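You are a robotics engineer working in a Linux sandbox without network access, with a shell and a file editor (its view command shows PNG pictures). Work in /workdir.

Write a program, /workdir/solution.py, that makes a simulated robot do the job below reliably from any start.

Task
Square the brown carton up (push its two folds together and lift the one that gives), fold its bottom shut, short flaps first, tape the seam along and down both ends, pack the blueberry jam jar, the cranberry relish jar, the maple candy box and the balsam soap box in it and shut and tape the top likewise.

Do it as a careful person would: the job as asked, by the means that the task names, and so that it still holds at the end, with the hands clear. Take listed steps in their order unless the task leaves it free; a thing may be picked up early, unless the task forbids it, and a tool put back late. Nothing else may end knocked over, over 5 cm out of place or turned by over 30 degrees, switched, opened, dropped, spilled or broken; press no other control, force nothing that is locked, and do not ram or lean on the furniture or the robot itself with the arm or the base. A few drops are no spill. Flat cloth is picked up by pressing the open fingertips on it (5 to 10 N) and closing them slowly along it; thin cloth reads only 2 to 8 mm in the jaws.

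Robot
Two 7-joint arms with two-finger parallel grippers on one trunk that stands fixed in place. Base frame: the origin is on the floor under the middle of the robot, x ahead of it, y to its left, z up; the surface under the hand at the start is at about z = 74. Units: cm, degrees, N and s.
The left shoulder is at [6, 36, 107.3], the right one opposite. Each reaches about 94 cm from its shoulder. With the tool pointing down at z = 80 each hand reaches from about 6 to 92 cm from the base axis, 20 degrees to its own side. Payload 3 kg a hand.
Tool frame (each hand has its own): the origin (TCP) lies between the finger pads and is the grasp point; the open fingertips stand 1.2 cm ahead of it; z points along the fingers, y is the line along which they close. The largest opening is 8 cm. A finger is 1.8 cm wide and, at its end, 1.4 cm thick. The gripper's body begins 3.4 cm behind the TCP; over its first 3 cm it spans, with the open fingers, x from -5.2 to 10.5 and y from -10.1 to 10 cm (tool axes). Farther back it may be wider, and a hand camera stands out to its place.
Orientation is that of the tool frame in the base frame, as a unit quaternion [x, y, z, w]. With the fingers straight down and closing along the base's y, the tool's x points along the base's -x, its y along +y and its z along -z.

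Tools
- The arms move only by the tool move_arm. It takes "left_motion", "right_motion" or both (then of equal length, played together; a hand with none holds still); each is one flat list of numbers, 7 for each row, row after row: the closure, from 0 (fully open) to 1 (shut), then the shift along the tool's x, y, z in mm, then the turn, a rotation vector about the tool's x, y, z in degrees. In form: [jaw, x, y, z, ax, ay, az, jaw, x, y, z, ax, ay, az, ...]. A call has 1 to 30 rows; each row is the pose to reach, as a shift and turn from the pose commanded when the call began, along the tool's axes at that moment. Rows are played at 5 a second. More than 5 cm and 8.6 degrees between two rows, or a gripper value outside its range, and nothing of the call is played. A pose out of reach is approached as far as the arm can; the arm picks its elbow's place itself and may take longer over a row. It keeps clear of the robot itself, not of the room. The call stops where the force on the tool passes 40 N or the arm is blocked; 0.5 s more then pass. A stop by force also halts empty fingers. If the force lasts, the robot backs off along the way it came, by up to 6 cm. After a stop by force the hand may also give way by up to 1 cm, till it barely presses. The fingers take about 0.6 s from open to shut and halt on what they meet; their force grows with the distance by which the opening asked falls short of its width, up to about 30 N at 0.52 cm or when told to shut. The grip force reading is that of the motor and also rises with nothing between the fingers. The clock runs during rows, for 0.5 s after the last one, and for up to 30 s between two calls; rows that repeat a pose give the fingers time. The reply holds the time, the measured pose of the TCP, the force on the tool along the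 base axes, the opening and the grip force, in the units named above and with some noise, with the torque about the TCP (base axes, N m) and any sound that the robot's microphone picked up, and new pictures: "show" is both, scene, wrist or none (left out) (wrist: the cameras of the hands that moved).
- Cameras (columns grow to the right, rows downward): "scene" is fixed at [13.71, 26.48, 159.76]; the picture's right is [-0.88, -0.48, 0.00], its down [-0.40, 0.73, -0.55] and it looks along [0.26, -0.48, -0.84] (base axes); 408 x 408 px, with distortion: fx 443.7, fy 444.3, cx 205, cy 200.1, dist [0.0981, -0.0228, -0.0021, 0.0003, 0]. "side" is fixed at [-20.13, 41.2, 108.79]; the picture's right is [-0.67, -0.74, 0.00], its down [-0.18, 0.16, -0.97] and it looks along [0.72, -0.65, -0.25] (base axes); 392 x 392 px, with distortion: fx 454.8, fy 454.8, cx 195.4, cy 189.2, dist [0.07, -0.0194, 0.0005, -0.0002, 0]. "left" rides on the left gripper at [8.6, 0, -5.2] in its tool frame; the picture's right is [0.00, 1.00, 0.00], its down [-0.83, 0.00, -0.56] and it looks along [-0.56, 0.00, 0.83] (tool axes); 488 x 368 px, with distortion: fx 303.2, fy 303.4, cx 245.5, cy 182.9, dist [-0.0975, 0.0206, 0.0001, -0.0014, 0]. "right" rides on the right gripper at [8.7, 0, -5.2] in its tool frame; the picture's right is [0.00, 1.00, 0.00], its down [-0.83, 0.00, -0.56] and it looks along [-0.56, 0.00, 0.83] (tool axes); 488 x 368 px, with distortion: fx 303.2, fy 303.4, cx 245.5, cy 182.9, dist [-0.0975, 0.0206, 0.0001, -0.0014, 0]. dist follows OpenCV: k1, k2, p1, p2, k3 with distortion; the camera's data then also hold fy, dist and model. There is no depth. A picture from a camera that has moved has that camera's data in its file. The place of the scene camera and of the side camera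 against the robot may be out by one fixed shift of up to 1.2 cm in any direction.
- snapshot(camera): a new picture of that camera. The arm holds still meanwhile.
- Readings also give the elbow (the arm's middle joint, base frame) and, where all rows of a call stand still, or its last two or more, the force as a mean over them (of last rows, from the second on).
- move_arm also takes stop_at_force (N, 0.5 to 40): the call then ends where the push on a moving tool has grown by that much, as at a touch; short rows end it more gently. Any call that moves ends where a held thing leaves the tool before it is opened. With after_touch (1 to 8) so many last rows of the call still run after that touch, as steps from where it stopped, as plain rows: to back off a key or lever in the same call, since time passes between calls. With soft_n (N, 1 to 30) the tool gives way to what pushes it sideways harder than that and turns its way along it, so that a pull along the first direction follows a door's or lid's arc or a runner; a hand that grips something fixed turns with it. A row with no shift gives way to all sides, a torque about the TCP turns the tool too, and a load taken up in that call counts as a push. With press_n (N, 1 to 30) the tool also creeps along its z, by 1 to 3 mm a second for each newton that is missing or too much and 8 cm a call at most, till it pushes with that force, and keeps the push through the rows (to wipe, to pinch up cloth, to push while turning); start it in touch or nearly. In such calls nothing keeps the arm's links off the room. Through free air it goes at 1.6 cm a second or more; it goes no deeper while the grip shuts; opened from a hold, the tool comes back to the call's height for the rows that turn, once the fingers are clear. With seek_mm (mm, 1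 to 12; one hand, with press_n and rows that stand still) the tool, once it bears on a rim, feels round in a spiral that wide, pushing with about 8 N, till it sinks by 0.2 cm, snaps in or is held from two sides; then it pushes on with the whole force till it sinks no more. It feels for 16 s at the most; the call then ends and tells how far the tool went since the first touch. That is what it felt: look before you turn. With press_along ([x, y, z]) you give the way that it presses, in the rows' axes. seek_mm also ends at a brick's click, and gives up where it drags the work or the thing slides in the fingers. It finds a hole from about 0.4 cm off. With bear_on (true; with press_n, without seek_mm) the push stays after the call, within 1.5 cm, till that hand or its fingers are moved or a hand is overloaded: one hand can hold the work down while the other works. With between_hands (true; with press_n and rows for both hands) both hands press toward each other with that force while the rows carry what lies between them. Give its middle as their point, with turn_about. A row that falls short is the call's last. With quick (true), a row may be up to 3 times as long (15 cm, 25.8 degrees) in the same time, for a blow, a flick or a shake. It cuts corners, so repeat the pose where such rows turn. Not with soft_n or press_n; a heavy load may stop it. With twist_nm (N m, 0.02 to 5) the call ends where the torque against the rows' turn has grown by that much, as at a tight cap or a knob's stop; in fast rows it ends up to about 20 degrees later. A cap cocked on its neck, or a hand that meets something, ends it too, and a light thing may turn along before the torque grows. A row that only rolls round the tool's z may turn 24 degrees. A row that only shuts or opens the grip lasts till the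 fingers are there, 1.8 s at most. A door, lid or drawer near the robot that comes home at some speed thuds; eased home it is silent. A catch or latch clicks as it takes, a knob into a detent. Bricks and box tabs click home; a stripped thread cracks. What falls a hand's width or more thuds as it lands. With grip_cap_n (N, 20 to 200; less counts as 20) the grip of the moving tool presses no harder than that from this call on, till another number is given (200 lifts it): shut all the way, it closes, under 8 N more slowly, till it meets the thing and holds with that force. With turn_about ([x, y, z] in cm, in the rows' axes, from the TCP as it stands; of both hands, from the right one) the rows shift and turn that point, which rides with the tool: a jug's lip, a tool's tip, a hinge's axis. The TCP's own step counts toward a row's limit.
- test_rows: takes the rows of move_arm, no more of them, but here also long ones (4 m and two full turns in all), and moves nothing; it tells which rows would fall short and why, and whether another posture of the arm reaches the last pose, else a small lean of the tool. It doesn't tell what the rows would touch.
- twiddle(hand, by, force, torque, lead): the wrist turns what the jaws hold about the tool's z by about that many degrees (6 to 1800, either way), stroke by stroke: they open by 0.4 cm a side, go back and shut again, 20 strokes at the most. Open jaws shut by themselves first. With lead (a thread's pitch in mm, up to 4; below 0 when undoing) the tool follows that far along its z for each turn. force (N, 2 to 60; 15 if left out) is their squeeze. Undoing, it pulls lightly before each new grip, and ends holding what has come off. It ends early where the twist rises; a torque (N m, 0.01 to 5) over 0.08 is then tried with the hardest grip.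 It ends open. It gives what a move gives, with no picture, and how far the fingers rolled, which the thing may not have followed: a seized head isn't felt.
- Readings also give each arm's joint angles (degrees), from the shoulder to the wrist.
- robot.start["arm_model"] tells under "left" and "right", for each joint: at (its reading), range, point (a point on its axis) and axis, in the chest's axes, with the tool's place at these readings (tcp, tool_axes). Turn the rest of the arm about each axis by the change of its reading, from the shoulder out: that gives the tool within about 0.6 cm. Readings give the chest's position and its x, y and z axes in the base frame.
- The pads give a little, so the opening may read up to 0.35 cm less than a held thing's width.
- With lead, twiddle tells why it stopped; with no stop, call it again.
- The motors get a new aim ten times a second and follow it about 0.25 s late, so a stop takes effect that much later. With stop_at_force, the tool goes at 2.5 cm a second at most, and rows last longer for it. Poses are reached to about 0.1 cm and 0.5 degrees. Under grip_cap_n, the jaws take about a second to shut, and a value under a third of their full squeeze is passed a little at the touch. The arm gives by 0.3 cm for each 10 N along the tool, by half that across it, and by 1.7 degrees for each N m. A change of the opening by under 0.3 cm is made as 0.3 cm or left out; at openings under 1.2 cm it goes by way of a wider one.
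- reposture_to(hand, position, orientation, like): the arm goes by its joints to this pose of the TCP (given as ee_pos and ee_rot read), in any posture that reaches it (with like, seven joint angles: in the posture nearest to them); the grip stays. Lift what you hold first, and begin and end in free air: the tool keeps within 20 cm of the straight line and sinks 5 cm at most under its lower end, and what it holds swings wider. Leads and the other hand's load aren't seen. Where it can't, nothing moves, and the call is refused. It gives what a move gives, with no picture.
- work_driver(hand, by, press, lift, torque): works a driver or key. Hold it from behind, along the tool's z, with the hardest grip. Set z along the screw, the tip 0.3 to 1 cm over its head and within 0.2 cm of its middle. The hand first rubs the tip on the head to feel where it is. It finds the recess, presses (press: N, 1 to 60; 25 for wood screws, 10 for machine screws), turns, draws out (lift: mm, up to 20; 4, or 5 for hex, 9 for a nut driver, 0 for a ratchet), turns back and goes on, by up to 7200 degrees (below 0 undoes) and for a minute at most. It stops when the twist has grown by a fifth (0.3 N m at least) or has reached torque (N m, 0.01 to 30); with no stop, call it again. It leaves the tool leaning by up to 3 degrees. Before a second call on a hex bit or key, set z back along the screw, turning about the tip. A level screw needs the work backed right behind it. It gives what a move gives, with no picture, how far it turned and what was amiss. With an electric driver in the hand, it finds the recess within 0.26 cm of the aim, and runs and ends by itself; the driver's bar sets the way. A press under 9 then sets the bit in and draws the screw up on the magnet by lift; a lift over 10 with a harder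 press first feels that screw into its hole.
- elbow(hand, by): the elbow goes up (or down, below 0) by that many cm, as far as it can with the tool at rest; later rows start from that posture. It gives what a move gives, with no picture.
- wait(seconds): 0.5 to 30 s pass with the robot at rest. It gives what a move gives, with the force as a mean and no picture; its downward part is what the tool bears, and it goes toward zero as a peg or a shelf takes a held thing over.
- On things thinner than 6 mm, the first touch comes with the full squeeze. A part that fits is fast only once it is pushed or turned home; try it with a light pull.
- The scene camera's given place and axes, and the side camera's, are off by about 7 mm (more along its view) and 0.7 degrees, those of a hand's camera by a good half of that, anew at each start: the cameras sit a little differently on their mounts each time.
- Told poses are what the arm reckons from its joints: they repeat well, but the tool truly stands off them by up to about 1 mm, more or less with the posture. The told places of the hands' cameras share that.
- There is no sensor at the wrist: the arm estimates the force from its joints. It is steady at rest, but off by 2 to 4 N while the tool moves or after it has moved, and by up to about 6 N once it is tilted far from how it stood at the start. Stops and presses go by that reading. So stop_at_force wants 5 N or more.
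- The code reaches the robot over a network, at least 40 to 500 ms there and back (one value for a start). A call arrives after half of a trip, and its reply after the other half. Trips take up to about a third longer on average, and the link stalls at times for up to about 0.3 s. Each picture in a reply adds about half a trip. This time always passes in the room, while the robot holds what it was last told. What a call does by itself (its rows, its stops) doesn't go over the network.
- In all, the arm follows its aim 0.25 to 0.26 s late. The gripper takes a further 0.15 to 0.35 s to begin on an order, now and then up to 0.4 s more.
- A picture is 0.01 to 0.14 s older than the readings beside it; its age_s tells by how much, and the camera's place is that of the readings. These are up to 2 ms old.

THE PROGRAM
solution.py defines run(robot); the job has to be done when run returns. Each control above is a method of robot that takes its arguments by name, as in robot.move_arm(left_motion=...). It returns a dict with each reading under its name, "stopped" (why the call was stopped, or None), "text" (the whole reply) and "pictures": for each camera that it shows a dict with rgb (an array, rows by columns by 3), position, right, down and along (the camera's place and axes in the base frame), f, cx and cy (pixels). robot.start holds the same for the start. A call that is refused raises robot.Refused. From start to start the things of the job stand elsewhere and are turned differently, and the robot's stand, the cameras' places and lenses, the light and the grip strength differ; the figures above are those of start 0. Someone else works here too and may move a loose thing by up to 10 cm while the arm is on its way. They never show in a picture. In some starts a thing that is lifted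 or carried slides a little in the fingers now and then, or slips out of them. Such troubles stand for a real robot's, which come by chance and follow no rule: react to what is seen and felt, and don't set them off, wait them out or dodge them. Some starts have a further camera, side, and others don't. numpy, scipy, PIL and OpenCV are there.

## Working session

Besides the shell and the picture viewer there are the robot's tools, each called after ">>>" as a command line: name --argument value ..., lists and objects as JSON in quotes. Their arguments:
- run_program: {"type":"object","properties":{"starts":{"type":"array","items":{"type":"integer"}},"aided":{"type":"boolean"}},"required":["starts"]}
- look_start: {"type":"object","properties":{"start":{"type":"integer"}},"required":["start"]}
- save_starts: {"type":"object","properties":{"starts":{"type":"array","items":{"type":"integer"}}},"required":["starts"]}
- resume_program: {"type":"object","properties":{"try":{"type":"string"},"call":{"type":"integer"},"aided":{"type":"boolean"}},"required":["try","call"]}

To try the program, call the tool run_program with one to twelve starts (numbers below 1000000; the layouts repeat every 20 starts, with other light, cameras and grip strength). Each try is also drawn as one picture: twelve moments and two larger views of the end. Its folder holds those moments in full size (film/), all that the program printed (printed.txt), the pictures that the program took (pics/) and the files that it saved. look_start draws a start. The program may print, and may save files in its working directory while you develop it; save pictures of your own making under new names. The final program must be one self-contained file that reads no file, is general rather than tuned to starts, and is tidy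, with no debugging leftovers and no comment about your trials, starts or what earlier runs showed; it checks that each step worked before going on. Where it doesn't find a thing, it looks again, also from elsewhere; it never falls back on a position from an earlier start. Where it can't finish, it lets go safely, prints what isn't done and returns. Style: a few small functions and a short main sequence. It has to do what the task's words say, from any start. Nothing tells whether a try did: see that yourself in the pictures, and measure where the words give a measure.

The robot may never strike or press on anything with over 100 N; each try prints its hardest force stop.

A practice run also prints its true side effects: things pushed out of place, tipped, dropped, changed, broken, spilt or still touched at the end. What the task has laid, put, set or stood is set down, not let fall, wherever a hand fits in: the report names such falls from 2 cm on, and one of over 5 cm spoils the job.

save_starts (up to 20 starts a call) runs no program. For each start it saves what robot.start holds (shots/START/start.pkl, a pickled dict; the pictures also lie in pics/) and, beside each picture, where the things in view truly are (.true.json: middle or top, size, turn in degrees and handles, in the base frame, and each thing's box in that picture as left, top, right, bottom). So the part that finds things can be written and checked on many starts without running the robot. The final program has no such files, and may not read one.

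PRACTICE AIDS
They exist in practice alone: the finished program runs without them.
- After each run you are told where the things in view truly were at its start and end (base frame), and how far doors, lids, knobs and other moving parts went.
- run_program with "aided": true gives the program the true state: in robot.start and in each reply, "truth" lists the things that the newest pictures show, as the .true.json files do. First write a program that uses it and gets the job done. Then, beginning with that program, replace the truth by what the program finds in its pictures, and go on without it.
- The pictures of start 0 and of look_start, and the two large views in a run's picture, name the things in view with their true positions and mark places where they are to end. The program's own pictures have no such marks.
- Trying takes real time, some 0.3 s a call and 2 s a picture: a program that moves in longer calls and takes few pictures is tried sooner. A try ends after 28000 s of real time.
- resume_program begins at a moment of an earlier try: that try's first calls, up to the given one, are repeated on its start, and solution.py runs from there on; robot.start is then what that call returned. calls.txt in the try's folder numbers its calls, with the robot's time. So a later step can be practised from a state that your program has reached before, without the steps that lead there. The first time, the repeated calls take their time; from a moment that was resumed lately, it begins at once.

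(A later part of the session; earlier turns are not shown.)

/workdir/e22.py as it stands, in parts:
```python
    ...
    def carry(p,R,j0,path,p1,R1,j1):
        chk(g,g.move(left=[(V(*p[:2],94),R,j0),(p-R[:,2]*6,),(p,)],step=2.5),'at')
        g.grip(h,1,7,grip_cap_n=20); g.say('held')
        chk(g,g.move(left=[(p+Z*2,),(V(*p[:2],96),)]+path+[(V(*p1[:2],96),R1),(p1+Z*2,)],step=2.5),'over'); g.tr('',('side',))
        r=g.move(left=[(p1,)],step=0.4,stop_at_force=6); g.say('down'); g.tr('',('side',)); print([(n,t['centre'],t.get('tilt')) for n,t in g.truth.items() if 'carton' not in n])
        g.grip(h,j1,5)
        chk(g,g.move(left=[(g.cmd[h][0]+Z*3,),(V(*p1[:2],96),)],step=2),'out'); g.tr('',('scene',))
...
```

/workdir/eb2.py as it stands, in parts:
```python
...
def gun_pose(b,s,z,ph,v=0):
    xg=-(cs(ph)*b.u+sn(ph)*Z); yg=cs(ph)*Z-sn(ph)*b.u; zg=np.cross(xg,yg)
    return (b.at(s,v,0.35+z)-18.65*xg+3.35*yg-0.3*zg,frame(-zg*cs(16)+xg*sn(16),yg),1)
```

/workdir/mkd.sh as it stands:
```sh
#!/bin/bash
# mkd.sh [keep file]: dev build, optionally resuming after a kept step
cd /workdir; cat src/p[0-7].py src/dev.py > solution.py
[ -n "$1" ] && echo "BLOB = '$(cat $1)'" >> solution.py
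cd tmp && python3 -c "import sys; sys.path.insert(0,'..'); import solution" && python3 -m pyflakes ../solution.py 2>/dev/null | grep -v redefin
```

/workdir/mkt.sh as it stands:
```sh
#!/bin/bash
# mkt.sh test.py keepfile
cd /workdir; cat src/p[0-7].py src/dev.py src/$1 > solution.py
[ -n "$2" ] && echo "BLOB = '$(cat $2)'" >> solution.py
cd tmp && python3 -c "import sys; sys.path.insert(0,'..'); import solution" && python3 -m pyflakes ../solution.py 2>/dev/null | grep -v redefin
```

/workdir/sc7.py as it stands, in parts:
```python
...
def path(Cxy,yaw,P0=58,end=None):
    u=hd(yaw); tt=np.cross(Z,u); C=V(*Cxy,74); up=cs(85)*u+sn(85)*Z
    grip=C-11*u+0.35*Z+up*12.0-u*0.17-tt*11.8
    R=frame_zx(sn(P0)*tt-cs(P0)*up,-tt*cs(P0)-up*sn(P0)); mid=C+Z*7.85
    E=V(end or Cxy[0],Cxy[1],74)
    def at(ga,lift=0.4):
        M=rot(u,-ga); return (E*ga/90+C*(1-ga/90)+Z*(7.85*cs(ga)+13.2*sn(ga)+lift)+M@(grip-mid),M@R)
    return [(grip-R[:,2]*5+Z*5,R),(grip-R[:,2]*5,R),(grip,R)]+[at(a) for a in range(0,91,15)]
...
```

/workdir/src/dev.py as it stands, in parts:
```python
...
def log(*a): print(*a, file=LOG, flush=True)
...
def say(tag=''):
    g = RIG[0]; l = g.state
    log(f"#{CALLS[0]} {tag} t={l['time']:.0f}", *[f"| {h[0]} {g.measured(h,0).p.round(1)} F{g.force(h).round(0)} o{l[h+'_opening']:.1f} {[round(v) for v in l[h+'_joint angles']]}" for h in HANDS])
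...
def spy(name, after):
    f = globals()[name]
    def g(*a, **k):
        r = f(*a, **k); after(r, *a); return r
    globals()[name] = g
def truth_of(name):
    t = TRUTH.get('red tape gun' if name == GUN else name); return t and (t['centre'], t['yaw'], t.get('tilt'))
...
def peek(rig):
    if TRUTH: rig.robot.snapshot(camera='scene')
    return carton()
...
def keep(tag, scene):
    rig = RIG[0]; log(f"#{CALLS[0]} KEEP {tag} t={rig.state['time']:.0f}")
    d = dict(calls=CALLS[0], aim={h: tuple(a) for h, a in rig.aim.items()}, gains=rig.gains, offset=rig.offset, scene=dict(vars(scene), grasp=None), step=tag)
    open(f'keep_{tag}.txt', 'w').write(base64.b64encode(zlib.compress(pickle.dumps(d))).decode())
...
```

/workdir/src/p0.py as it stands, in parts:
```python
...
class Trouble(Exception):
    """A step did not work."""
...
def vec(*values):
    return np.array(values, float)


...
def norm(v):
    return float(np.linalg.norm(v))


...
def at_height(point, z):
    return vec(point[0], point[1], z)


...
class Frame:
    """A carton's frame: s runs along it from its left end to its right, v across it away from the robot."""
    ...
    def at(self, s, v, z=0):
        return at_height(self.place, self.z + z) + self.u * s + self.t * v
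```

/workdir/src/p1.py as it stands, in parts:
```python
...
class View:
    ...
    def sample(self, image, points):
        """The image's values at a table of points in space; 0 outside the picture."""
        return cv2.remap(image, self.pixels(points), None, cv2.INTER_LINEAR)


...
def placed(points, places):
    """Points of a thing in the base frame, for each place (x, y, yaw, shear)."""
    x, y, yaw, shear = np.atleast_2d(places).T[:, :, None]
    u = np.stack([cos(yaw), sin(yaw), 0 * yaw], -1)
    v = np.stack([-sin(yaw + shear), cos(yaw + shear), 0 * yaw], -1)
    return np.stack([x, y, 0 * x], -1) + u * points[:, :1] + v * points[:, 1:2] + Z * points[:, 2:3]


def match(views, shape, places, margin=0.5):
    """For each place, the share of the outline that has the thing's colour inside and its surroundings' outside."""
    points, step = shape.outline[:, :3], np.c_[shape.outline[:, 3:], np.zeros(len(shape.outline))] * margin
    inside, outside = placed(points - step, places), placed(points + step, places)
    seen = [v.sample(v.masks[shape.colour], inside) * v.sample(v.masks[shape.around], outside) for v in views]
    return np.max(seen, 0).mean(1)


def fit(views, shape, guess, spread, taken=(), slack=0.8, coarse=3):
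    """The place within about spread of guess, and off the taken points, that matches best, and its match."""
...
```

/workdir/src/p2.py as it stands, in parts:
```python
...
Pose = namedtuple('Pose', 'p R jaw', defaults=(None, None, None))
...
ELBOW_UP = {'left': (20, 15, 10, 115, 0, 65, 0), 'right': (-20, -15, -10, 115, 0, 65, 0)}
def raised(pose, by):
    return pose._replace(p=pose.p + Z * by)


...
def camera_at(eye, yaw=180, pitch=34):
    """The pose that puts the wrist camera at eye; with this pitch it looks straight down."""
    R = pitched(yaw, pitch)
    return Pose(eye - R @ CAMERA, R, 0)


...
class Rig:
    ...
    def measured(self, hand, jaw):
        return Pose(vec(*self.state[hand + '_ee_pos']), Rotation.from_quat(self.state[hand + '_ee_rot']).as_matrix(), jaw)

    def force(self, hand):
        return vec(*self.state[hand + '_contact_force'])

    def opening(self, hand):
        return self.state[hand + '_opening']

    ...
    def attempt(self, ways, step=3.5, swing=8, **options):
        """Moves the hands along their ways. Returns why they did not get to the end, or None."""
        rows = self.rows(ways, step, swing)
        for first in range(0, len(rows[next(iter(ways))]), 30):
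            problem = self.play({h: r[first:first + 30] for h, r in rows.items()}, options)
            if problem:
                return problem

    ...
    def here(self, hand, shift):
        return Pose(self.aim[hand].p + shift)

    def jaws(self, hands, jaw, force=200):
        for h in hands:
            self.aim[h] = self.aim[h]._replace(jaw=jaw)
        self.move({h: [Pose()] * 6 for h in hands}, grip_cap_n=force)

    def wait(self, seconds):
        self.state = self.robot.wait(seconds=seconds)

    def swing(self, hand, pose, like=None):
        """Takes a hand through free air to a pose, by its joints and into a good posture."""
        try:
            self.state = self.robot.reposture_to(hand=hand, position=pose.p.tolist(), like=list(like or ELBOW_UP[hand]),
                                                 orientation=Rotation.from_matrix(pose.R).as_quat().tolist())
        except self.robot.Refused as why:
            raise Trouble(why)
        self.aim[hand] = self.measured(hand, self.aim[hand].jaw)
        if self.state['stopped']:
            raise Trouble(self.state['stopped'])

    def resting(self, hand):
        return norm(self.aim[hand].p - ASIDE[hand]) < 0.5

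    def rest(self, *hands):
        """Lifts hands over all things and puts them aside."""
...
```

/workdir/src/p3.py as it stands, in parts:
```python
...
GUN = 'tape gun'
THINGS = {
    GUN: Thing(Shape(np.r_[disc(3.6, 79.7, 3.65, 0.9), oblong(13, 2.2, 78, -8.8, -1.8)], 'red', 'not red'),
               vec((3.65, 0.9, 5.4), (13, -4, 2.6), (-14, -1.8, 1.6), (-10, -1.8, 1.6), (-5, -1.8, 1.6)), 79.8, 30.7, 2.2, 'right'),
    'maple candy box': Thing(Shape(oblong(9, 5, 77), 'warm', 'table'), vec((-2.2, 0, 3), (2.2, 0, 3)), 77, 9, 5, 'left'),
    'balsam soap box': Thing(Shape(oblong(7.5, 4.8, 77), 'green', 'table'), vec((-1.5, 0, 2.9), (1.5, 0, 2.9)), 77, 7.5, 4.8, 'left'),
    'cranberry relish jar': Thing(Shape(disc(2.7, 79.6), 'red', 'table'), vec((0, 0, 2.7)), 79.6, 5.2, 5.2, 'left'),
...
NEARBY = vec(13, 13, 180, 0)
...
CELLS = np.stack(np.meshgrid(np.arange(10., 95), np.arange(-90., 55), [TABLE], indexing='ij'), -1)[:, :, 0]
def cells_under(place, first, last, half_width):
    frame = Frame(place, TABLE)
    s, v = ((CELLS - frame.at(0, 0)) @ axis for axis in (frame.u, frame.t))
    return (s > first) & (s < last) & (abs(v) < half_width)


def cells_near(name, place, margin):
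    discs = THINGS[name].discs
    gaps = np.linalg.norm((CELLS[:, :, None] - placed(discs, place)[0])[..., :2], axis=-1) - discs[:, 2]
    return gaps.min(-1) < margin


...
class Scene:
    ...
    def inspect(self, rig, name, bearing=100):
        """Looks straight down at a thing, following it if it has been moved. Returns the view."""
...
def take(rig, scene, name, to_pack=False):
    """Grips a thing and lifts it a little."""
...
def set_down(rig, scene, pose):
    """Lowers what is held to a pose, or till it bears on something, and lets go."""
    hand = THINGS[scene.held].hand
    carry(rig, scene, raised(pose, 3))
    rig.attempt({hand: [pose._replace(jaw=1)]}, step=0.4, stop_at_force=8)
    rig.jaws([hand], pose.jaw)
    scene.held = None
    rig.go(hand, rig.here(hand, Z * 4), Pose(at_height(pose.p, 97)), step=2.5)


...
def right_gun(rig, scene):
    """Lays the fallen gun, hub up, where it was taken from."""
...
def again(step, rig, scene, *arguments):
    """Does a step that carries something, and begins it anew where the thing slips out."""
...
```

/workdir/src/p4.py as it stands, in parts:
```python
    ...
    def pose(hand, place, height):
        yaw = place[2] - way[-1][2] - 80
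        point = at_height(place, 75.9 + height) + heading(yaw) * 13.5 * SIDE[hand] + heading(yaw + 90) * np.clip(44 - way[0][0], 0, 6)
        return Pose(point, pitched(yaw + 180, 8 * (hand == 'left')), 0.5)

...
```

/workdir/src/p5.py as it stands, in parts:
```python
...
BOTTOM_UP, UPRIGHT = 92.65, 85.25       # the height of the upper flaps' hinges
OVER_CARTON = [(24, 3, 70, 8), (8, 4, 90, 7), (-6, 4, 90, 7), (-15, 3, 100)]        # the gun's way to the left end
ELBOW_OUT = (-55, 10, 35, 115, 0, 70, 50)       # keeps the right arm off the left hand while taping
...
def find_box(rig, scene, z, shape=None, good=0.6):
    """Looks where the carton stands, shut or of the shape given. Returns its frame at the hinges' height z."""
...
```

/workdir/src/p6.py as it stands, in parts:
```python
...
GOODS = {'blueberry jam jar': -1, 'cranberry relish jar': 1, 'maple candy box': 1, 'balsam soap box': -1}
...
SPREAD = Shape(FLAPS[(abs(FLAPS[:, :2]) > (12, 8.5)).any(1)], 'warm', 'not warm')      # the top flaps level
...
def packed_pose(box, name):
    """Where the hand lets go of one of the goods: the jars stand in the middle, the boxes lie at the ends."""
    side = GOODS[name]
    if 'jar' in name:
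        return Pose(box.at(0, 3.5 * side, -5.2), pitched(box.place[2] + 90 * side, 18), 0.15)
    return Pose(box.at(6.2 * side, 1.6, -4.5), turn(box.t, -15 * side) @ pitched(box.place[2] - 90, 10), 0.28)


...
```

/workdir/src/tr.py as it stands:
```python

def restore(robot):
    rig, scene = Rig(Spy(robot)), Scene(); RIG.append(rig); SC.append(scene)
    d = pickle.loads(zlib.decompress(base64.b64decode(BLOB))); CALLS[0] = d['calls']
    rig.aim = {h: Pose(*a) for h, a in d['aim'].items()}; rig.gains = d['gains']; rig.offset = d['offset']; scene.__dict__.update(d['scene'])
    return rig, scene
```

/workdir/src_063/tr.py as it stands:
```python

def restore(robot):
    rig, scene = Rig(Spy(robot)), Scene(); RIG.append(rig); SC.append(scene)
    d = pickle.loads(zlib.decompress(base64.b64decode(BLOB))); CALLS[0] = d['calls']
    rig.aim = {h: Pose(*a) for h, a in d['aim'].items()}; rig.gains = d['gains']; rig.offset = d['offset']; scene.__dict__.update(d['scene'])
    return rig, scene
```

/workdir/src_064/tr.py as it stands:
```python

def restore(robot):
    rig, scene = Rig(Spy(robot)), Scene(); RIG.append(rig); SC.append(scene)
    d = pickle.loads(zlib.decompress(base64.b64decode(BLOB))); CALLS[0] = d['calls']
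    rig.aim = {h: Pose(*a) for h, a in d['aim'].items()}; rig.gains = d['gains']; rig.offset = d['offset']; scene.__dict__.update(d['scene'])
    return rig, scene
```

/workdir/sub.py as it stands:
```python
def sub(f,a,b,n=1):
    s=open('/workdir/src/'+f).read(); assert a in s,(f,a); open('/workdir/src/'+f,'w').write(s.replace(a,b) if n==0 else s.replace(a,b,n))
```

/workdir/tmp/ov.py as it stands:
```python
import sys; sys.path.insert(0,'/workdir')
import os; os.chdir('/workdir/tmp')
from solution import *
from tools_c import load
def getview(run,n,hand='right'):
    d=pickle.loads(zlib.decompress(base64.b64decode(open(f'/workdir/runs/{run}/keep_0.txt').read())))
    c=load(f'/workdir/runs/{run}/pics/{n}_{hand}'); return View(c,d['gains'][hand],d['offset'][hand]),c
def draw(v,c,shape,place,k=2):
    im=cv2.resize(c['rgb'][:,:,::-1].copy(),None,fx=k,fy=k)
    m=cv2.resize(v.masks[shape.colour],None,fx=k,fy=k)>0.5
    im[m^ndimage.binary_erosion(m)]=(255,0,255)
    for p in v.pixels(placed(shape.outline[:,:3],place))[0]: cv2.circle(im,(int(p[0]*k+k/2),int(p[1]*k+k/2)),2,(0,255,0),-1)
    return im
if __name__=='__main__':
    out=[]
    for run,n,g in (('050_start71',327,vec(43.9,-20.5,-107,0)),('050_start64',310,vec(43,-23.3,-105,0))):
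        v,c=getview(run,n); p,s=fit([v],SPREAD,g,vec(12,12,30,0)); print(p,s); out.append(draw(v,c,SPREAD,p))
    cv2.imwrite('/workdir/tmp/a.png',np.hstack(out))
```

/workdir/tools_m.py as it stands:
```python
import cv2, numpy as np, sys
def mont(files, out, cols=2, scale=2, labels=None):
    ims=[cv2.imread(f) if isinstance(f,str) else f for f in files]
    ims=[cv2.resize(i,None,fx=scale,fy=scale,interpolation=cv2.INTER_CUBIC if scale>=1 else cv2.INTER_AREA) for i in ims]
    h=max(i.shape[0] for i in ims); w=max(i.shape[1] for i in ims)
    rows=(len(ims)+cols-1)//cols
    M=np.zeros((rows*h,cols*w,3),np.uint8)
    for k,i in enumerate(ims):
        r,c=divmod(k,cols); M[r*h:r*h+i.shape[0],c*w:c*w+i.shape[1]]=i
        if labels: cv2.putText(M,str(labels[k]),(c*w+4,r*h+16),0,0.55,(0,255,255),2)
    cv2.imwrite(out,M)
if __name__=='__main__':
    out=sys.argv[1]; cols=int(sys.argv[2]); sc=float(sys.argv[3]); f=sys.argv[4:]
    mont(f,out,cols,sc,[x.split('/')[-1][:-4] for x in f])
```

```bash
cd /workdir; cat src/tr.py > src/t7.py; cat >> src/t7.py <<'E'
_set_down = set_down
def set_down(rig, scene, pose):
    if 'box' in scene.held:
        box = Frame(scene.carton, UPRIGHT); B = np.array([box.u, box.t, Z]); log('box', scene.carton, peek(rig)[-40:])
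        carry(rig, scene, raised(pose, 3)); F0 = T0 = None
        for h in (2.6, 2.2, 1.8, 1.4, 1.0, 0.6, 0.2, -0.2):
            rig.attempt({'left': [raised(pose, h)._replace(jaw=1)] * 3})
            F, T = B @ rig.force('left'), B @ vec(*rig.state['left_wrist_torque'])
            if F0 is None: F0, T0 = F, T
            F, T = F - F0, T - T0
            log('  h', h, 'at', B @ (rig.measured('left', 0).p - pose.p), 'F', F, 'T', T, 'r', np.cross(F, T) / (F @ F + 1) * 100)
            if norm(F) > 18: break
        for c in ('scene', 'left'): rig.robot.snapshot(camera=c)
        log(truth_of(scene.held))
    _set_down(rig, scene, pose)
def run(robot):
    rig, scene = restore(robot)
    find_box(rig, scene, UPRIGHT, SPREAD, good=0.3)
    names = list(GOODS)
    for k, name in enumerate(names):
        rig.rest('right'); again(put_in, rig, scene, name); rig.rest('left'); find_box(rig, scene, UPRIGHT, SPREAD, good=0.3); keep(60 + k, scene)
E
./mkt.sh t7.py runs/064_start137/keep_6.txt; echo ok
```

```text
ok
```

>>> resume_program --try "064_start137" --call 216 --aided true

```text
start 137: the program ran to its end; ended at 697 s after 107 calls; force stops 0; side effects: none; picture: runs/065_start137/film.png
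truly, at the start (base frame, cm): brown carton middle [50.9, -10.3, 74.2], turned -104.0 degrees; blueberry jam jar middle [52.6, 10.0, 76.8], turned -164.0 degrees; brown carton inside top [46.1, -9.2, 81.8], turned -104.0 degrees; cranberry relish jar middle [59.3, 26.6, 76.8], turned -134.0 degrees; maple candy box middle [40.5, 9.2, 75.5], turned -102.0 degrees; balsam soap box middle [44.3, 22.0, 75.5], turned 72.0 degrees; carton leaflet middle [80.8, -16.0, 87.3], turned -81.0 degrees; brown carton front top flap middle [60.1, -12.5, 74.2], turned to 0.0 degrees (shut 90.0, open 0.0); brown carton back top flap middle [56.6, -27.1, 75.1], turned to 0.0 degrees (shut 90.0, open 0.0); brown carton left top flap middle [60.5, -9.0, 74.8], turned to 0.0 degrees (shut 90.0, open 0.0); brown carton right top flap middle [55.4, -30.4, 74.4], turned to -0.0 degrees (shut 90.0, open 0.0); brown carton left wall middle [51.8, -6.9, 74.8], turned to 2.0 degrees (shut 90.0, open 0.0); brown carton back wall middle [47.4, -24.9, 75.1], turned to 178.0 degrees (shut 90.0, open 0.0); brown carton right wall middle [46.6, -28.4, 74.4], turned to 2.0 degrees (shut 90.0, open 0.0); brown carton left bottom flap middle [43.0, -4.8, 74.8], turned to 0.0 degrees (shut 90.0, open 0.0); brown carton front bottom flap middle [41.8, -8.1, 74.2], turned to 0.0 degrees (shut 90.0, open 0.0)
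truly, at the end (base frame, cm): brown carton middle [49.9, -27.4, 79.7], turned -111.0 degrees; blueberry jam jar middle [39.7, -23.1, 77.2], turned -61.0 degrees; brown carton inside top [42.7, -24.7, 74.8], turned -111.0 degrees; cranberry relish jar middle [46.5, -25.8, 77.2], turned 136.0 degrees; maple candy box middle [38.8, -30.3, 76.2], turned -18.0 degrees; balsam soap box middle [44.8, -17.9, 76.2], turned 152.0 degrees; brown carton front top flap middle [53.4, -28.8, 85.8], turned to -82.8 degrees (shut 90.0, open 0.0); brown carton back top flap middle [32.2, -19.9, 85.6], turned to -86.2 degrees (shut 90.0, open 0.0); brown carton right top flap middle [37.3, -38.3, 85.2], turned to -85.6 degrees (shut 90.0, open 0.0); brown carton left top flap middle [48.4, -10.4, 85.3], turned to -83.7 degrees (shut 90.0, open 0.0); brown carton back wall middle [35.8, -21.3, 79.7], turned to 87.7 degrees (shut 90.0, open 0.0); brown carton right wall middle [38.8, -34.8, 79.7], turned to 92.3 degrees (shut 90.0, open 0.0); brown carton left wall middle [46.9, -13.9, 79.7], turned to 92.3 degrees (shut 90.0, open 0.0); brown carton right bottom flap middle [40.3, -31.3, 74.6], turned to 89.9 degrees (shut 90.0, open 0.0); brown carton back bottom flap middle [39.4, -22.7, 74.2], turned to 90.2 degrees (shut 90.0, open 0.0); brown carton front bottom flap middle [46.3, -26.0, 74.2], turned to 90.2 degrees (shut 90.0, open 0.0)
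truly, parts that move: brown carton front top flap turns from 90 (shut) to 0 (open) degrees: 0 at the start, -156.3 to 0.9 on the way, -82.8 at the end; brown carton back top flap turns from 90 (shut) to 0 (open) degrees: 0 at the start, -162.6 to 1.5 on the way, -86.2 at the end; brown carton left top flap turns from 90 (shut) to 0 (open) degrees: 0 at the start, -159.4 to 0 on the way, -83.7 at the end; brown carton right top flap turns from 90 (shut) to 0 (open) degrees: -0 at the start, -162.9 to -0 on the way, -85.6 at the end; brown carton left wall turns from 90 (shut) to 0 (open) degrees: 2 at the start, 2 to 135 on the way, 92.3 at the end; brown carton back wall turns from 90 (shut) to 0 (open) degrees: 178 at the start, 45 to 178 on the way, 87.7 at the end; brown carton right wall turns from 90 (shut) to 0 (open) degrees: 2 at the start, 2 to 135 on the way, 92.3 at the end; brown carton left bottom flap turns from 90 (shut) to 0 (open) degrees: 0 at the start, -0.3 to 155.9 on the way, 89.9 at the end
```

```bash
cd /workdir; grep "^box\|  h \|^(\|KEEP\|!" runs/065_start137/log.txt | cut -c1-170; ls runs/065_start137/pics | grep scene.png | tr '\n' ' '
```

```text
  !230 move_arm in ['set_down', 'set_down'] stopped in row 8 (left hand): the force on the tool changed by as much as was asked
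#238 KEEP 60 t=542
#259 KEEP 61 t=589
box [  42.43  -24.2  -112.18    0.  ] 86 tilt 90 ([42.1, -24.3, 74.8], -111.0)
  h 2.6 at [ 0.06 -0.02  2.56] F [0. 0. 0.] T [0. 0. 0.] r [0. 0. 0.]
  h 2.2 at [ 0.06 -0.03  2.18] F [ 0.58 -0.09 -0.4 ] T [-0.01  0.21 -0.09] r [6.18 3.74 8.07]
  h 1.8 at [ 0.07 -0.06  1.82] F [ 0.43  0.28 -0.2 ] T [-0.08  0.   -0.09] r [-1.93  4.12  1.69]
  h 1.4 at [ 0.08 -0.01  1.52] F [ 0.51 -1.52  2.4 ] T [ 0.29  0.09 -0.15] r [0.24 8.26 5.18]
  h 1.0 at [0.08 0.05 1.36] F [-0.62 -4.03  6.  ] T [0.67 0.15 0.03] r [-1.85  7.58  4.9 ]
  h 0.6 at [0.08 0.12 1.24] F [-1.72 -4.26  9.7 ] T [0.92 0.05 0.15] r [-0.97  7.89  3.3 ]
  h 0.2 at [ 0.1  -0.02  0.15] F [ 1.13 -1.7  -2.3 ] T [ 0.1   0.14 -0.21] r [ 6.5  -0.05  3.22]
  h -0.2 at [0.13 0.02 0.08] F [ 0.63 -2.87  1.9 ] T [ 0.17  0.05 -0.05] r [0.38 2.73 4.01]
([38.4, -30.1, 78.3], -16.0, 26)
#291 KEEP 62 t=643
box [  42.7   -24.42 -111.17    0.  ] 86 tilt 90 ([42.5, -24.6, 74.8], -110.0)
  h 2.6 at [ 0.12 -0.14  2.63] F [0. 0. 0.] T [0. 0. 0.] r [0. 0. 0.]
  h 2.2 at [ 0.08 -0.15  2.2 ] F [-0.09 -0.04 -0.4 ] T [-0.    0.12 -0.05] r [ 4.16 -0.32 -0.94]
  h 1.8 at [ 0.09 -0.14  1.8 ] F [-0.33  0.3   0.1 ] T [-0.14 -0.01  0.06] r [1.6  0.44 3.97]
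  h 1.4 at [ 0.09 -0.23  1.36] F [ 0.97 -1.13 -0.9 ] T [ 0.02  0.25 -0.05] r [7.09 0.77 6.69]
  h 1.0 at [ 0.12 -0.17  1.22] F [ 0.31 -3.85  3.4 ] T [ 0.21  0.26 -0.11] r [-1.72  2.71  3.23]
  h 0.6 at [ 0.07 -0.19  0.64] F [ 0.86  0.55 -1.  ] T [-0.01  0.13 -0.05] r [3.26 1.61 3.68]
  h 0.2 at [ 0.12 -0.14  0.48] F [-1.28 -1.68  3.3 ] T [-0.15  0.01 -0.08] r [ 0.71 -3.7  -1.6 ]
  h -0.2 at [ 0.07 -0.18 -0.13] F [1.22 1.55 0.1 ] T [-0.19  0.15 -0.09] r [-3.15  1.87  9.73]
([44.4, -17.8, 78.2], 152.0, 28)
#323 KEEP 63 t=696
277_scene.png 299_scene.png 315_scene.png 325_scene.png 332_scene.png 347_scene.png 357_scene.png 364_scene.png 
```

```bash
cd /workdir; python3 - <<'E'
import sys; sys.path.insert(0,'/workdir')
from sub import sub
sub('p6.py',"box.at(6.2 * side, 1.6, -4.5)","box.at(6.2 * side, 1.1, -4.5)")
sub('p3.py',"step=0.4, stop_at_force=8)","step=0.4, stop_at_force=14)")
s=open('/workdir/src/p2.py').read()
a=s.index("    def swing("); b=s.index("    def resting(")
s=s[:a]+'''    def swing(self, hand, pose, like=None):
        """Takes a hand through free air to a pose, by its joints and into a good posture; from higher up if need be."""
        for _ in range(4):
            with suppress(self.robot.Refused):
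                self.state = self.robot.reposture_to(hand=hand, position=pose.p.tolist(), like=list(like or ELBOW_UP[hand]),
                                                     orientation=Rotation.from_matrix(pose.R).as_quat().tolist())
                break
            self.attempt({hand: [self.here(hand, vec(1, 0, 5))]})
        else:
            raise Trouble(f'the {hand} arm finds no way')
        self.aim[hand] = self.measured(hand, self.aim[hand].jaw)
        if self.state['stopped']:
            raise Trouble(self.state['stopped'])

'''+s[b:]
open('/workdir/src/p2.py','w').write(s)
E
./mkd.sh; cd tmp; cat > f1.py <<'E'
from ov import *
import glob
L={}
for f in sorted(glob.glob('/workdir/runs/0[56]*/keep_0.txt')):
    L[int(f.split('start')[1].split('/')[0])%20]=pickle.loads(zlib.decompress(base64.b64decode(open(f).read())))['scene']
out=[]
for k in sorted(L):
    s=L[k]; im=np.repeat((s['free']*150).astype(np.uint8)[...,None],3,2)
    for n,p in s['places'].items(): im[cells_near(n,p,0)]=(0,0,255) if n==GUN else (0,200,0)
    im[cells_under(s['work'],-11.3,11.3,7.8)]=(80,140,220)
    im=cv2.resize(im[::-1,::-1],None,fx=2.2,fy=2.2,interpolation=0); cv2.putText(im,str(k),(3,18),0,0.6,(0,255,255),2); out.append(cv2.copyMakeBorder(im,1,1,1,1,0,value=(255,255,255)))
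    print(k,s['edge'],CELLS[0,np.flatnonzero(s['free'][35:45].sum(0)>5).min(),1],s['places'][GUN][:3].round(),end=' | ')
while len(out)%5: out.append(out[0]*0)
cv2.imwrite('a.png',np.vstack([np.hstack(out[i:i+5]) for i in range(0,len(out),5)]))
E
python3 f1.py
```

```text
0 21.5 -84.0 [ 44. -59.  11.] | 1 26.5 -76.0 [ 47. -52.  12.] | 2 22.5 -83.0 [ 44. -54.  22.] | 3 21.5 -83.0 [ 43. -60.  24.] | 4 21.5 -75.0 [ 42. -49.  12.] | 5 21.5 -76.0 [ 42. -50.   8.] | 6 41.5 -81.0 [ 65. -55.   9.] | 7 21.5 -79.0 [ 45. -49.  12.] | 8 26.5 -82.0 [ 48. -51.  23.] | 9 21.5 -71.0 [ 45. -37.  14.] | 10 21.5 -81.0 [ 44. -54.  10.] | 11 26.5 -71.0 [ 49. -44.  10.] | 12 27.5 -83.0 [ 50. -62.  26.] | 13 26.5 -83.0 [ 47. -64.  19.] | 14 31.5 -81.0 [ 53. -55.  24.] | 15 27.5 -76.0 [ 46. -50.  14.] | 16 27.5 -83.0 [ 49. -59.  10.] | 17 26.5 -77.0 [ 49. -50.  18.] | 18 21.5 -82.0 [ 45. -54.  10.] | 19 31.5 -83.0 [ 52. -61.   2.] | 
```

View /workdir/tmp/a.png

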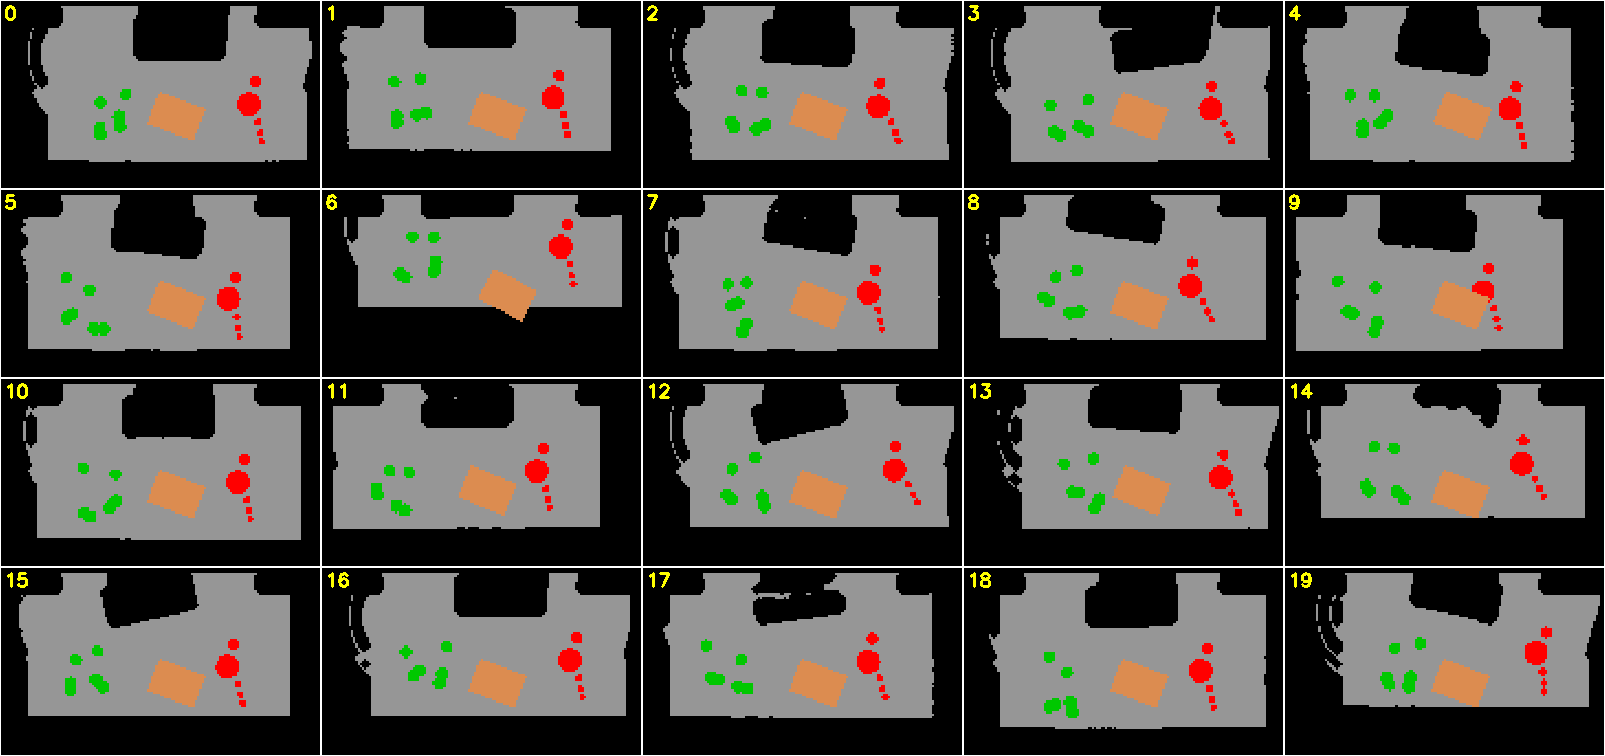

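```bash
cd /workdir; cat src/tr.py > src/t8.py; cat >> src/t8.py <<'E'
spy('find_handle', lambda r, rig: log(f'#{CALLS[0]} handle', r, round(float(LAST[0]), 2), truth_of(GUN)))
spy('lay_from_hanging', lambda r, rig, *a: log(f'#{CALLS[0]} laid', rig.opening('right'), rig.force('right')))
FIRST = (24, 3, 70, 17)
def run(robot):
    rig, scene = restore(robot); box = Frame(scene.carton, BOTTOM_UP)
    try:
        for k in KS:
            rig.swing('right', camera_at(at_height(scene.places[GUN], 112), 90), ELBOW_OUT)
            take(rig, scene, GUN); carry(rig, scene, raised(scene.grasp, 10))
            rows = rig.rows({'right': [gun_pose(box, *FIRST)]}, 2.5, 6)['right']; n = len(rows)
            rows = rig.rows({'right': [gun_pose(box, *p) for p in [FIRST] + OVER_CARTON[1:]]}, 2.5, 6)['right'][:int(k * n)]
            rig.attempt({'right': rows + [Pose(jaw=0.64)] * 7}, step=4, swing=8); rig.aim['right'] = rig.aim['right']._replace(jaw=0.64)
            scene.held = None; rig.wait(1); rig.jaws(['right'], 0.4); rig.rest('right')
            log('DROP', k, n, rows[-1].p); right_gun(rig, scene); scene.inspect(rig, GUN); log(f'#{CALLS[0]} righted', scene.places[GUN], truth_of(GUN))
            rig.rest('right'); keep(int(k * 100) + 100, scene)
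    except Trouble:
        log(traceback.format_exc()[-300:]); say('END')
KS = (0.75, 1.0, 0.5, 0.3, 1.15)
E
./mkt.sh t8.py runs/064_start137/keep_4.txt; echo ok
```

```text
ok
```

>>> resume_program --try "064_start137" --call 181 --aided true

```text
start 137: the program ran to its end; ended at 569 s after 67 calls; force stops 0; side effects: none; picture: runs/066_start137/film.png
truly, at the start (base frame, cm): brown carton middle [50.9, -10.3, 74.2], turned -104.0 degrees; blueberry jam jar middle [52.6, 10.0, 76.8], turned -164.0 degrees; brown carton inside top [46.1, -9.2, 81.8], turned -104.0 degrees; cranberry relish jar middle [59.3, 26.6, 76.8], turned -134.0 degrees; maple candy box middle [40.5, 9.2, 75.5], turned -102.0 degrees; balsam soap box middle [44.3, 22.0, 75.5], turned 72.0 degrees; carton leaflet middle [80.8, -16.0, 87.3], turned -81.0 degrees; brown carton front top flap middle [60.1, -12.5, 74.2], turned to 0.0 degrees (shut 90.0, open 0.0); brown carton back top flap middle [56.6, -27.1, 75.1], turned to 0.0 degrees (shut 90.0, open 0.0); brown carton left top flap middle [60.5, -9.0, 74.8], turned to 0.0 degrees (shut 90.0, open 0.0); brown carton right top flap middle [55.4, -30.4, 74.4], turned to -0.0 degrees (shut 90.0, open 0.0); brown carton left wall middle [51.8, -6.9, 74.8], turned to 2.0 degrees (shut 90.0, open 0.0); brown carton back wall middle [47.4, -24.9, 75.1], turned to 178.0 degrees (shut 90.0, open 0.0); brown carton right wall middle [46.6, -28.4, 74.4], turned to 2.0 degrees (shut 90.0, open 0.0); brown carton left bottom flap middle [43.0, -4.8, 74.8], turned to 0.0 degrees (shut 90.0, open 0.0); brown carton front bottom flap middle [41.8, -8.1, 74.2], turned to 0.0 degrees (shut 90.0, open 0.0)
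truly, at the end (base frame, cm): brown carton middle [34.6, -23.2, 87.1], turned -110.0 degrees; blueberry jam jar middle [53.0, 12.9, 76.8], turned -164.0 degrees; brown carton inside top [41.8, -25.8, 92.1], turned -110.0 degrees; cranberry relish jar middle [59.3, 26.6, 76.8], turned -134.0 degrees; maple candy box middle [63.1, 8.0, 75.5], turned -101.0 degrees; balsam soap box middle [44.3, 22.0, 75.5], turned 72.0 degrees; brown carton right bottom flap middle [39.3, -32.4, 92.1], turned to 93.1 degrees (shut 90.0, open 0.0); brown carton right wall middle [38.1, -36.0, 87.1], turned to 92.4 degrees (shut 90.0, open 0.0); brown carton back bottom flap middle [45.7, -26.5, 92.7], turned to 90.4 degrees (shut 90.0, open 0.0); red tape gun middle [51.1, -46.6, 76.7], turned -30.0 degrees; brown carton back wall middle [49.3, -27.8, 87.1], turned to 87.6 degrees (shut 90.0, open 0.0); brown carton front bottom flap middle [38.2, -24.5, 92.7], turned to 90.4 degrees (shut 90.0, open 0.0); brown carton right top flap middle [38.1, -36.0, 78.2], turned to 0.6 degrees (shut 90.0, open 0.0); brown carton left bottom flap middle [44.6, -18.6, 92.0], turned to 94.2 degrees (shut 90.0, open 0.0); brown carton back top flap middle [49.3, -27.8, 77.8], turned to -0.0 degrees (shut 90.0, open 0.0); brown carton left wall middle [45.8, -15.0, 87.1], turned to 92.4 degrees (shut 90.0, open 0.0)
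truly, parts that move: brown carton front top flap turns from 90 (shut) to 0 (open) degrees: 0 at the start, 0 to 2.3 on the way, 1.2 at the end; brown carton back top flap turns from 90 (shut) to 0 (open) degrees: 0 at the start, -0.5 to 1.5 on the way, -0 at the end; brown carton left top flap turns from 90 (shut) to 0 (open) degrees: 0 at the start, 0 to 0 on the way, 0 at the end; brown carton right top flap turns from 90 (shut) to 0 (open) degrees: -0 at the start, -0 to 0.6 on the way, 0.6 at the end; brown carton left wall turns from 90 (shut) to 0 (open) degrees: 2 at the start, 2 to 135 on the way, 92.4 at the end; brown carton back wall turns from 90 (shut) to 0 (open) degrees: 178 at the start, 45 to 178 on the way, 87.6 at the end; brown carton right wall turns from 90 (shut) to 0 (open) degrees: 2 at the start, 2 to 135 on the way, 92.4 at the end; brown carton left bottom flap turns from 90 (shut) to 0 (open) degrees: 0 at the start, -0.3 to 155.9 on the way, 94.2 at the end
```

```bash
cd /workdir; grep -v "~" runs/066_start137/log.txt | cut -c1-200; python3 tools_m.py tmp/a.png 4 0.8 $(ls runs/066_start137/pics/*right.png | tail -n +4 | head -4) runs/066_start137/film/{03,04,05,06}*
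```

```text
#197 took tape gun [ 53.09 -51.02  17.75] ([52.9, -51.2, 78.9], 18.0, 0) o 2.2
  !199 move_arm in ['<module>', 'run'] heard: thud
DROP 0.75 15 [ 51.01 -54.65 107.38]
#207 handle (array([ 43.7 , -40.07, -31.41,   0.  ]), np.False_) 0.98 ([51.1, -46.6, 76.7], -31.0, 176)
  !209 move_arm in ['right_gun', 'turn_gun'] stopped in row 14 (right hand): the force on the tool changed by as much as was asked
#216 handle (array([ 43.73, -40.03, -31.56,   0.  ]), np.False_) 0.98 ([51.1, -46.6, 76.7], -31.0, 176)
  !218 move_arm in ['right_gun', 'turn_gun'] stopped in row 14 (right hand): the force on the tool changed by as much as was asked
#225 handle (array([ 43.72, -40.1 , -31.57,   0.  ]), np.False_) 0.98 ([51.1, -46.6, 76.7], -31.0, 176)
  !227 move_arm in ['right_gun', 'turn_gun'] stopped in row 14 (right hand): the force on the tool changed by as much as was asked
#234 handle (array([ 43.75, -39.98, -32.  ,   0.  ]), np.False_) 0.99 ([51.1, -46.6, 76.7], -31.0, 176)
  !236 move_arm in ['right_gun', 'turn_gun'] stopped in row 14 (right hand): the force on the tool changed by as much as was asked
#243 handle (array([ 43.65, -40.16, -30.59,   0.  ]), np.False_) 0.97 ([51.1, -46.6, 76.7], -31.0, 176)
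  !245 move_arm in ['right_gun', 'turn_gun'] stopped in row 14 (right hand): the force on the tool changed by as much as was asked
e.inspect(rig, GUN); log(f'#{CALLS[0]} righted', scene.places[GUN], truth_of(GUN))
  File "solution.py", line 675, in right_gun
    raise Trouble(f'the {GUN} cannot be taken up again')
<run_path>.Trouble: the tape gun cannot be taken up again

#248 END t=568 | l [ 46.  22. 110.] F[-0. -2.  1.] o8.0 [21, -23, -2, 138, -1, 65, 20] | r [ 46. -56. 110.] F[-0.  1.  2.] o5.6 [-1, -20, -24, 134, -9, 65, -19]
```

View /workdir/tmp/a.png

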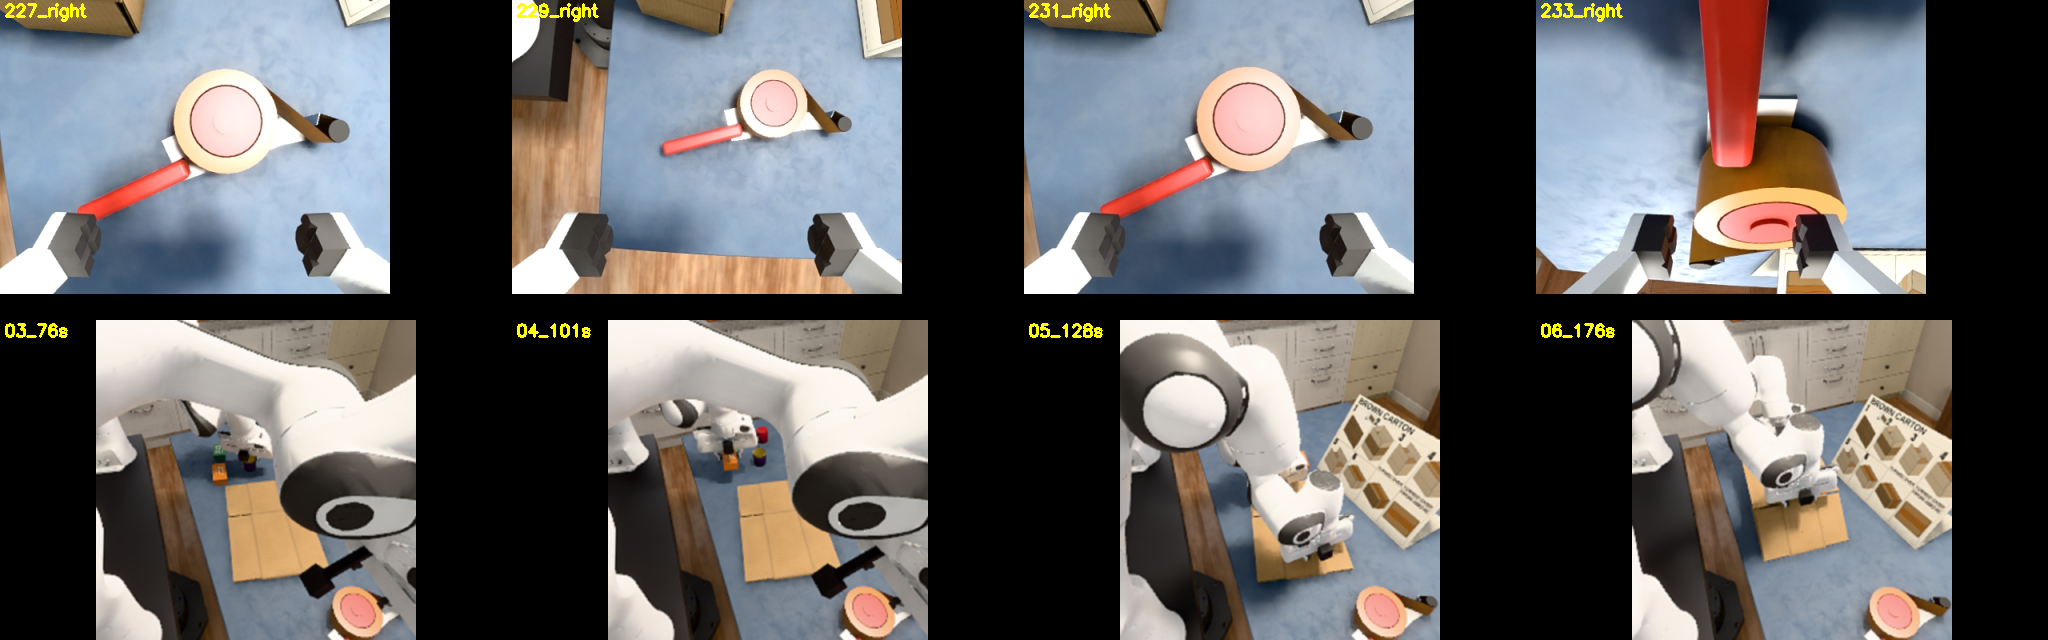

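```bash
cd /workdir; cp runs/064_start137/keep_0.txt runs/066_start137/; ./mkd.sh; cd tmp; cat > e4.py <<'E'
from ov import *
out=[]
for run,n in (('066_start137',227),('066_start137',229),('066_start137',231)):
    v,c=getview(run,n)
    p,s=fit([v],THINGS[GUN].shape,vec(53,-52,0,0),NEARBY); q=vec(53.09,-51.02,17.75,0)
    pt=placed(np.array([[3.65,0.9+r,79.7] for r in (0,1.5,2.8,4.5)]),q)
    rgb=cv2.GaussianBlur((c['rgb']*pickle.loads(zlib.decompress(base64.b64decode(open(f'/workdir/runs/{run}/keep_0.txt').read())))['gains']['right']/255).astype(np.float32),(0,0),0.8)
    hsv=cv2.cvtColor(rgb,cv2.COLOR_RGB2HSV)
    print(n,p,round(s,2),match([v],THINGS[GUN].shape,q,0.8)); print(v.sample(hsv,pt)[0]); out.append(draw(v,c,THINGS[GUN].shape,p,1))
cv2.imwrite('a.png',np.hstack(out))
E
python3 e4.py; head -16 ../runs/066_start137/calls.txt | tail -3; sed -n '182,197p' ../runs/066_start137/calls.txt | tr '\n' ';'
```

```text
227 [ 45.33 -53.82  15.96   0.  ] 0.25 [0.53]
[[314.31   0.02   0.96]
 [342.27   0.04   0.96]
 [351.72   0.08   0.96]
 [ 69.66   0.1    0.98]]
229 [ 53.08 -50.95  18.15   0.  ] 0.76 [0.76]
[[353.35   0.11   0.96]
 [355.68   0.13   0.96]
 [356.88   0.16   0.96]
 [ 36.43   0.15   0.96]]
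231 [ 53.06 -51.02  17.77   0.  ] 0.95 [0.95]
[[354.9    0.13   0.96]
 [356.86   0.15   0.96]
 [357.38   0.19   0.96]
 [ 27.88   0.2    0.96]]
14 20.9 s move_arm
15 21.1 s snapshot
16 24.0 s move_arm
182 413.7 s reposture_to;183 414.8 s move_arm;184 415.0 s snapshot;185 416.8 s move_arm;186 417.0 s snapshot;187 418.9 s move_arm;188 419.0 s snapshot;189 420.8 s move_arm;190 421.0 s snapshot;191 423.6 s move_arm;192 423.7 s snapshot;193 428.6 s move_arm;194 428.7 s snapshot;195 432.3 s move_arm;196 434.6 s move_arm;197 436.0 s move_arm;
```

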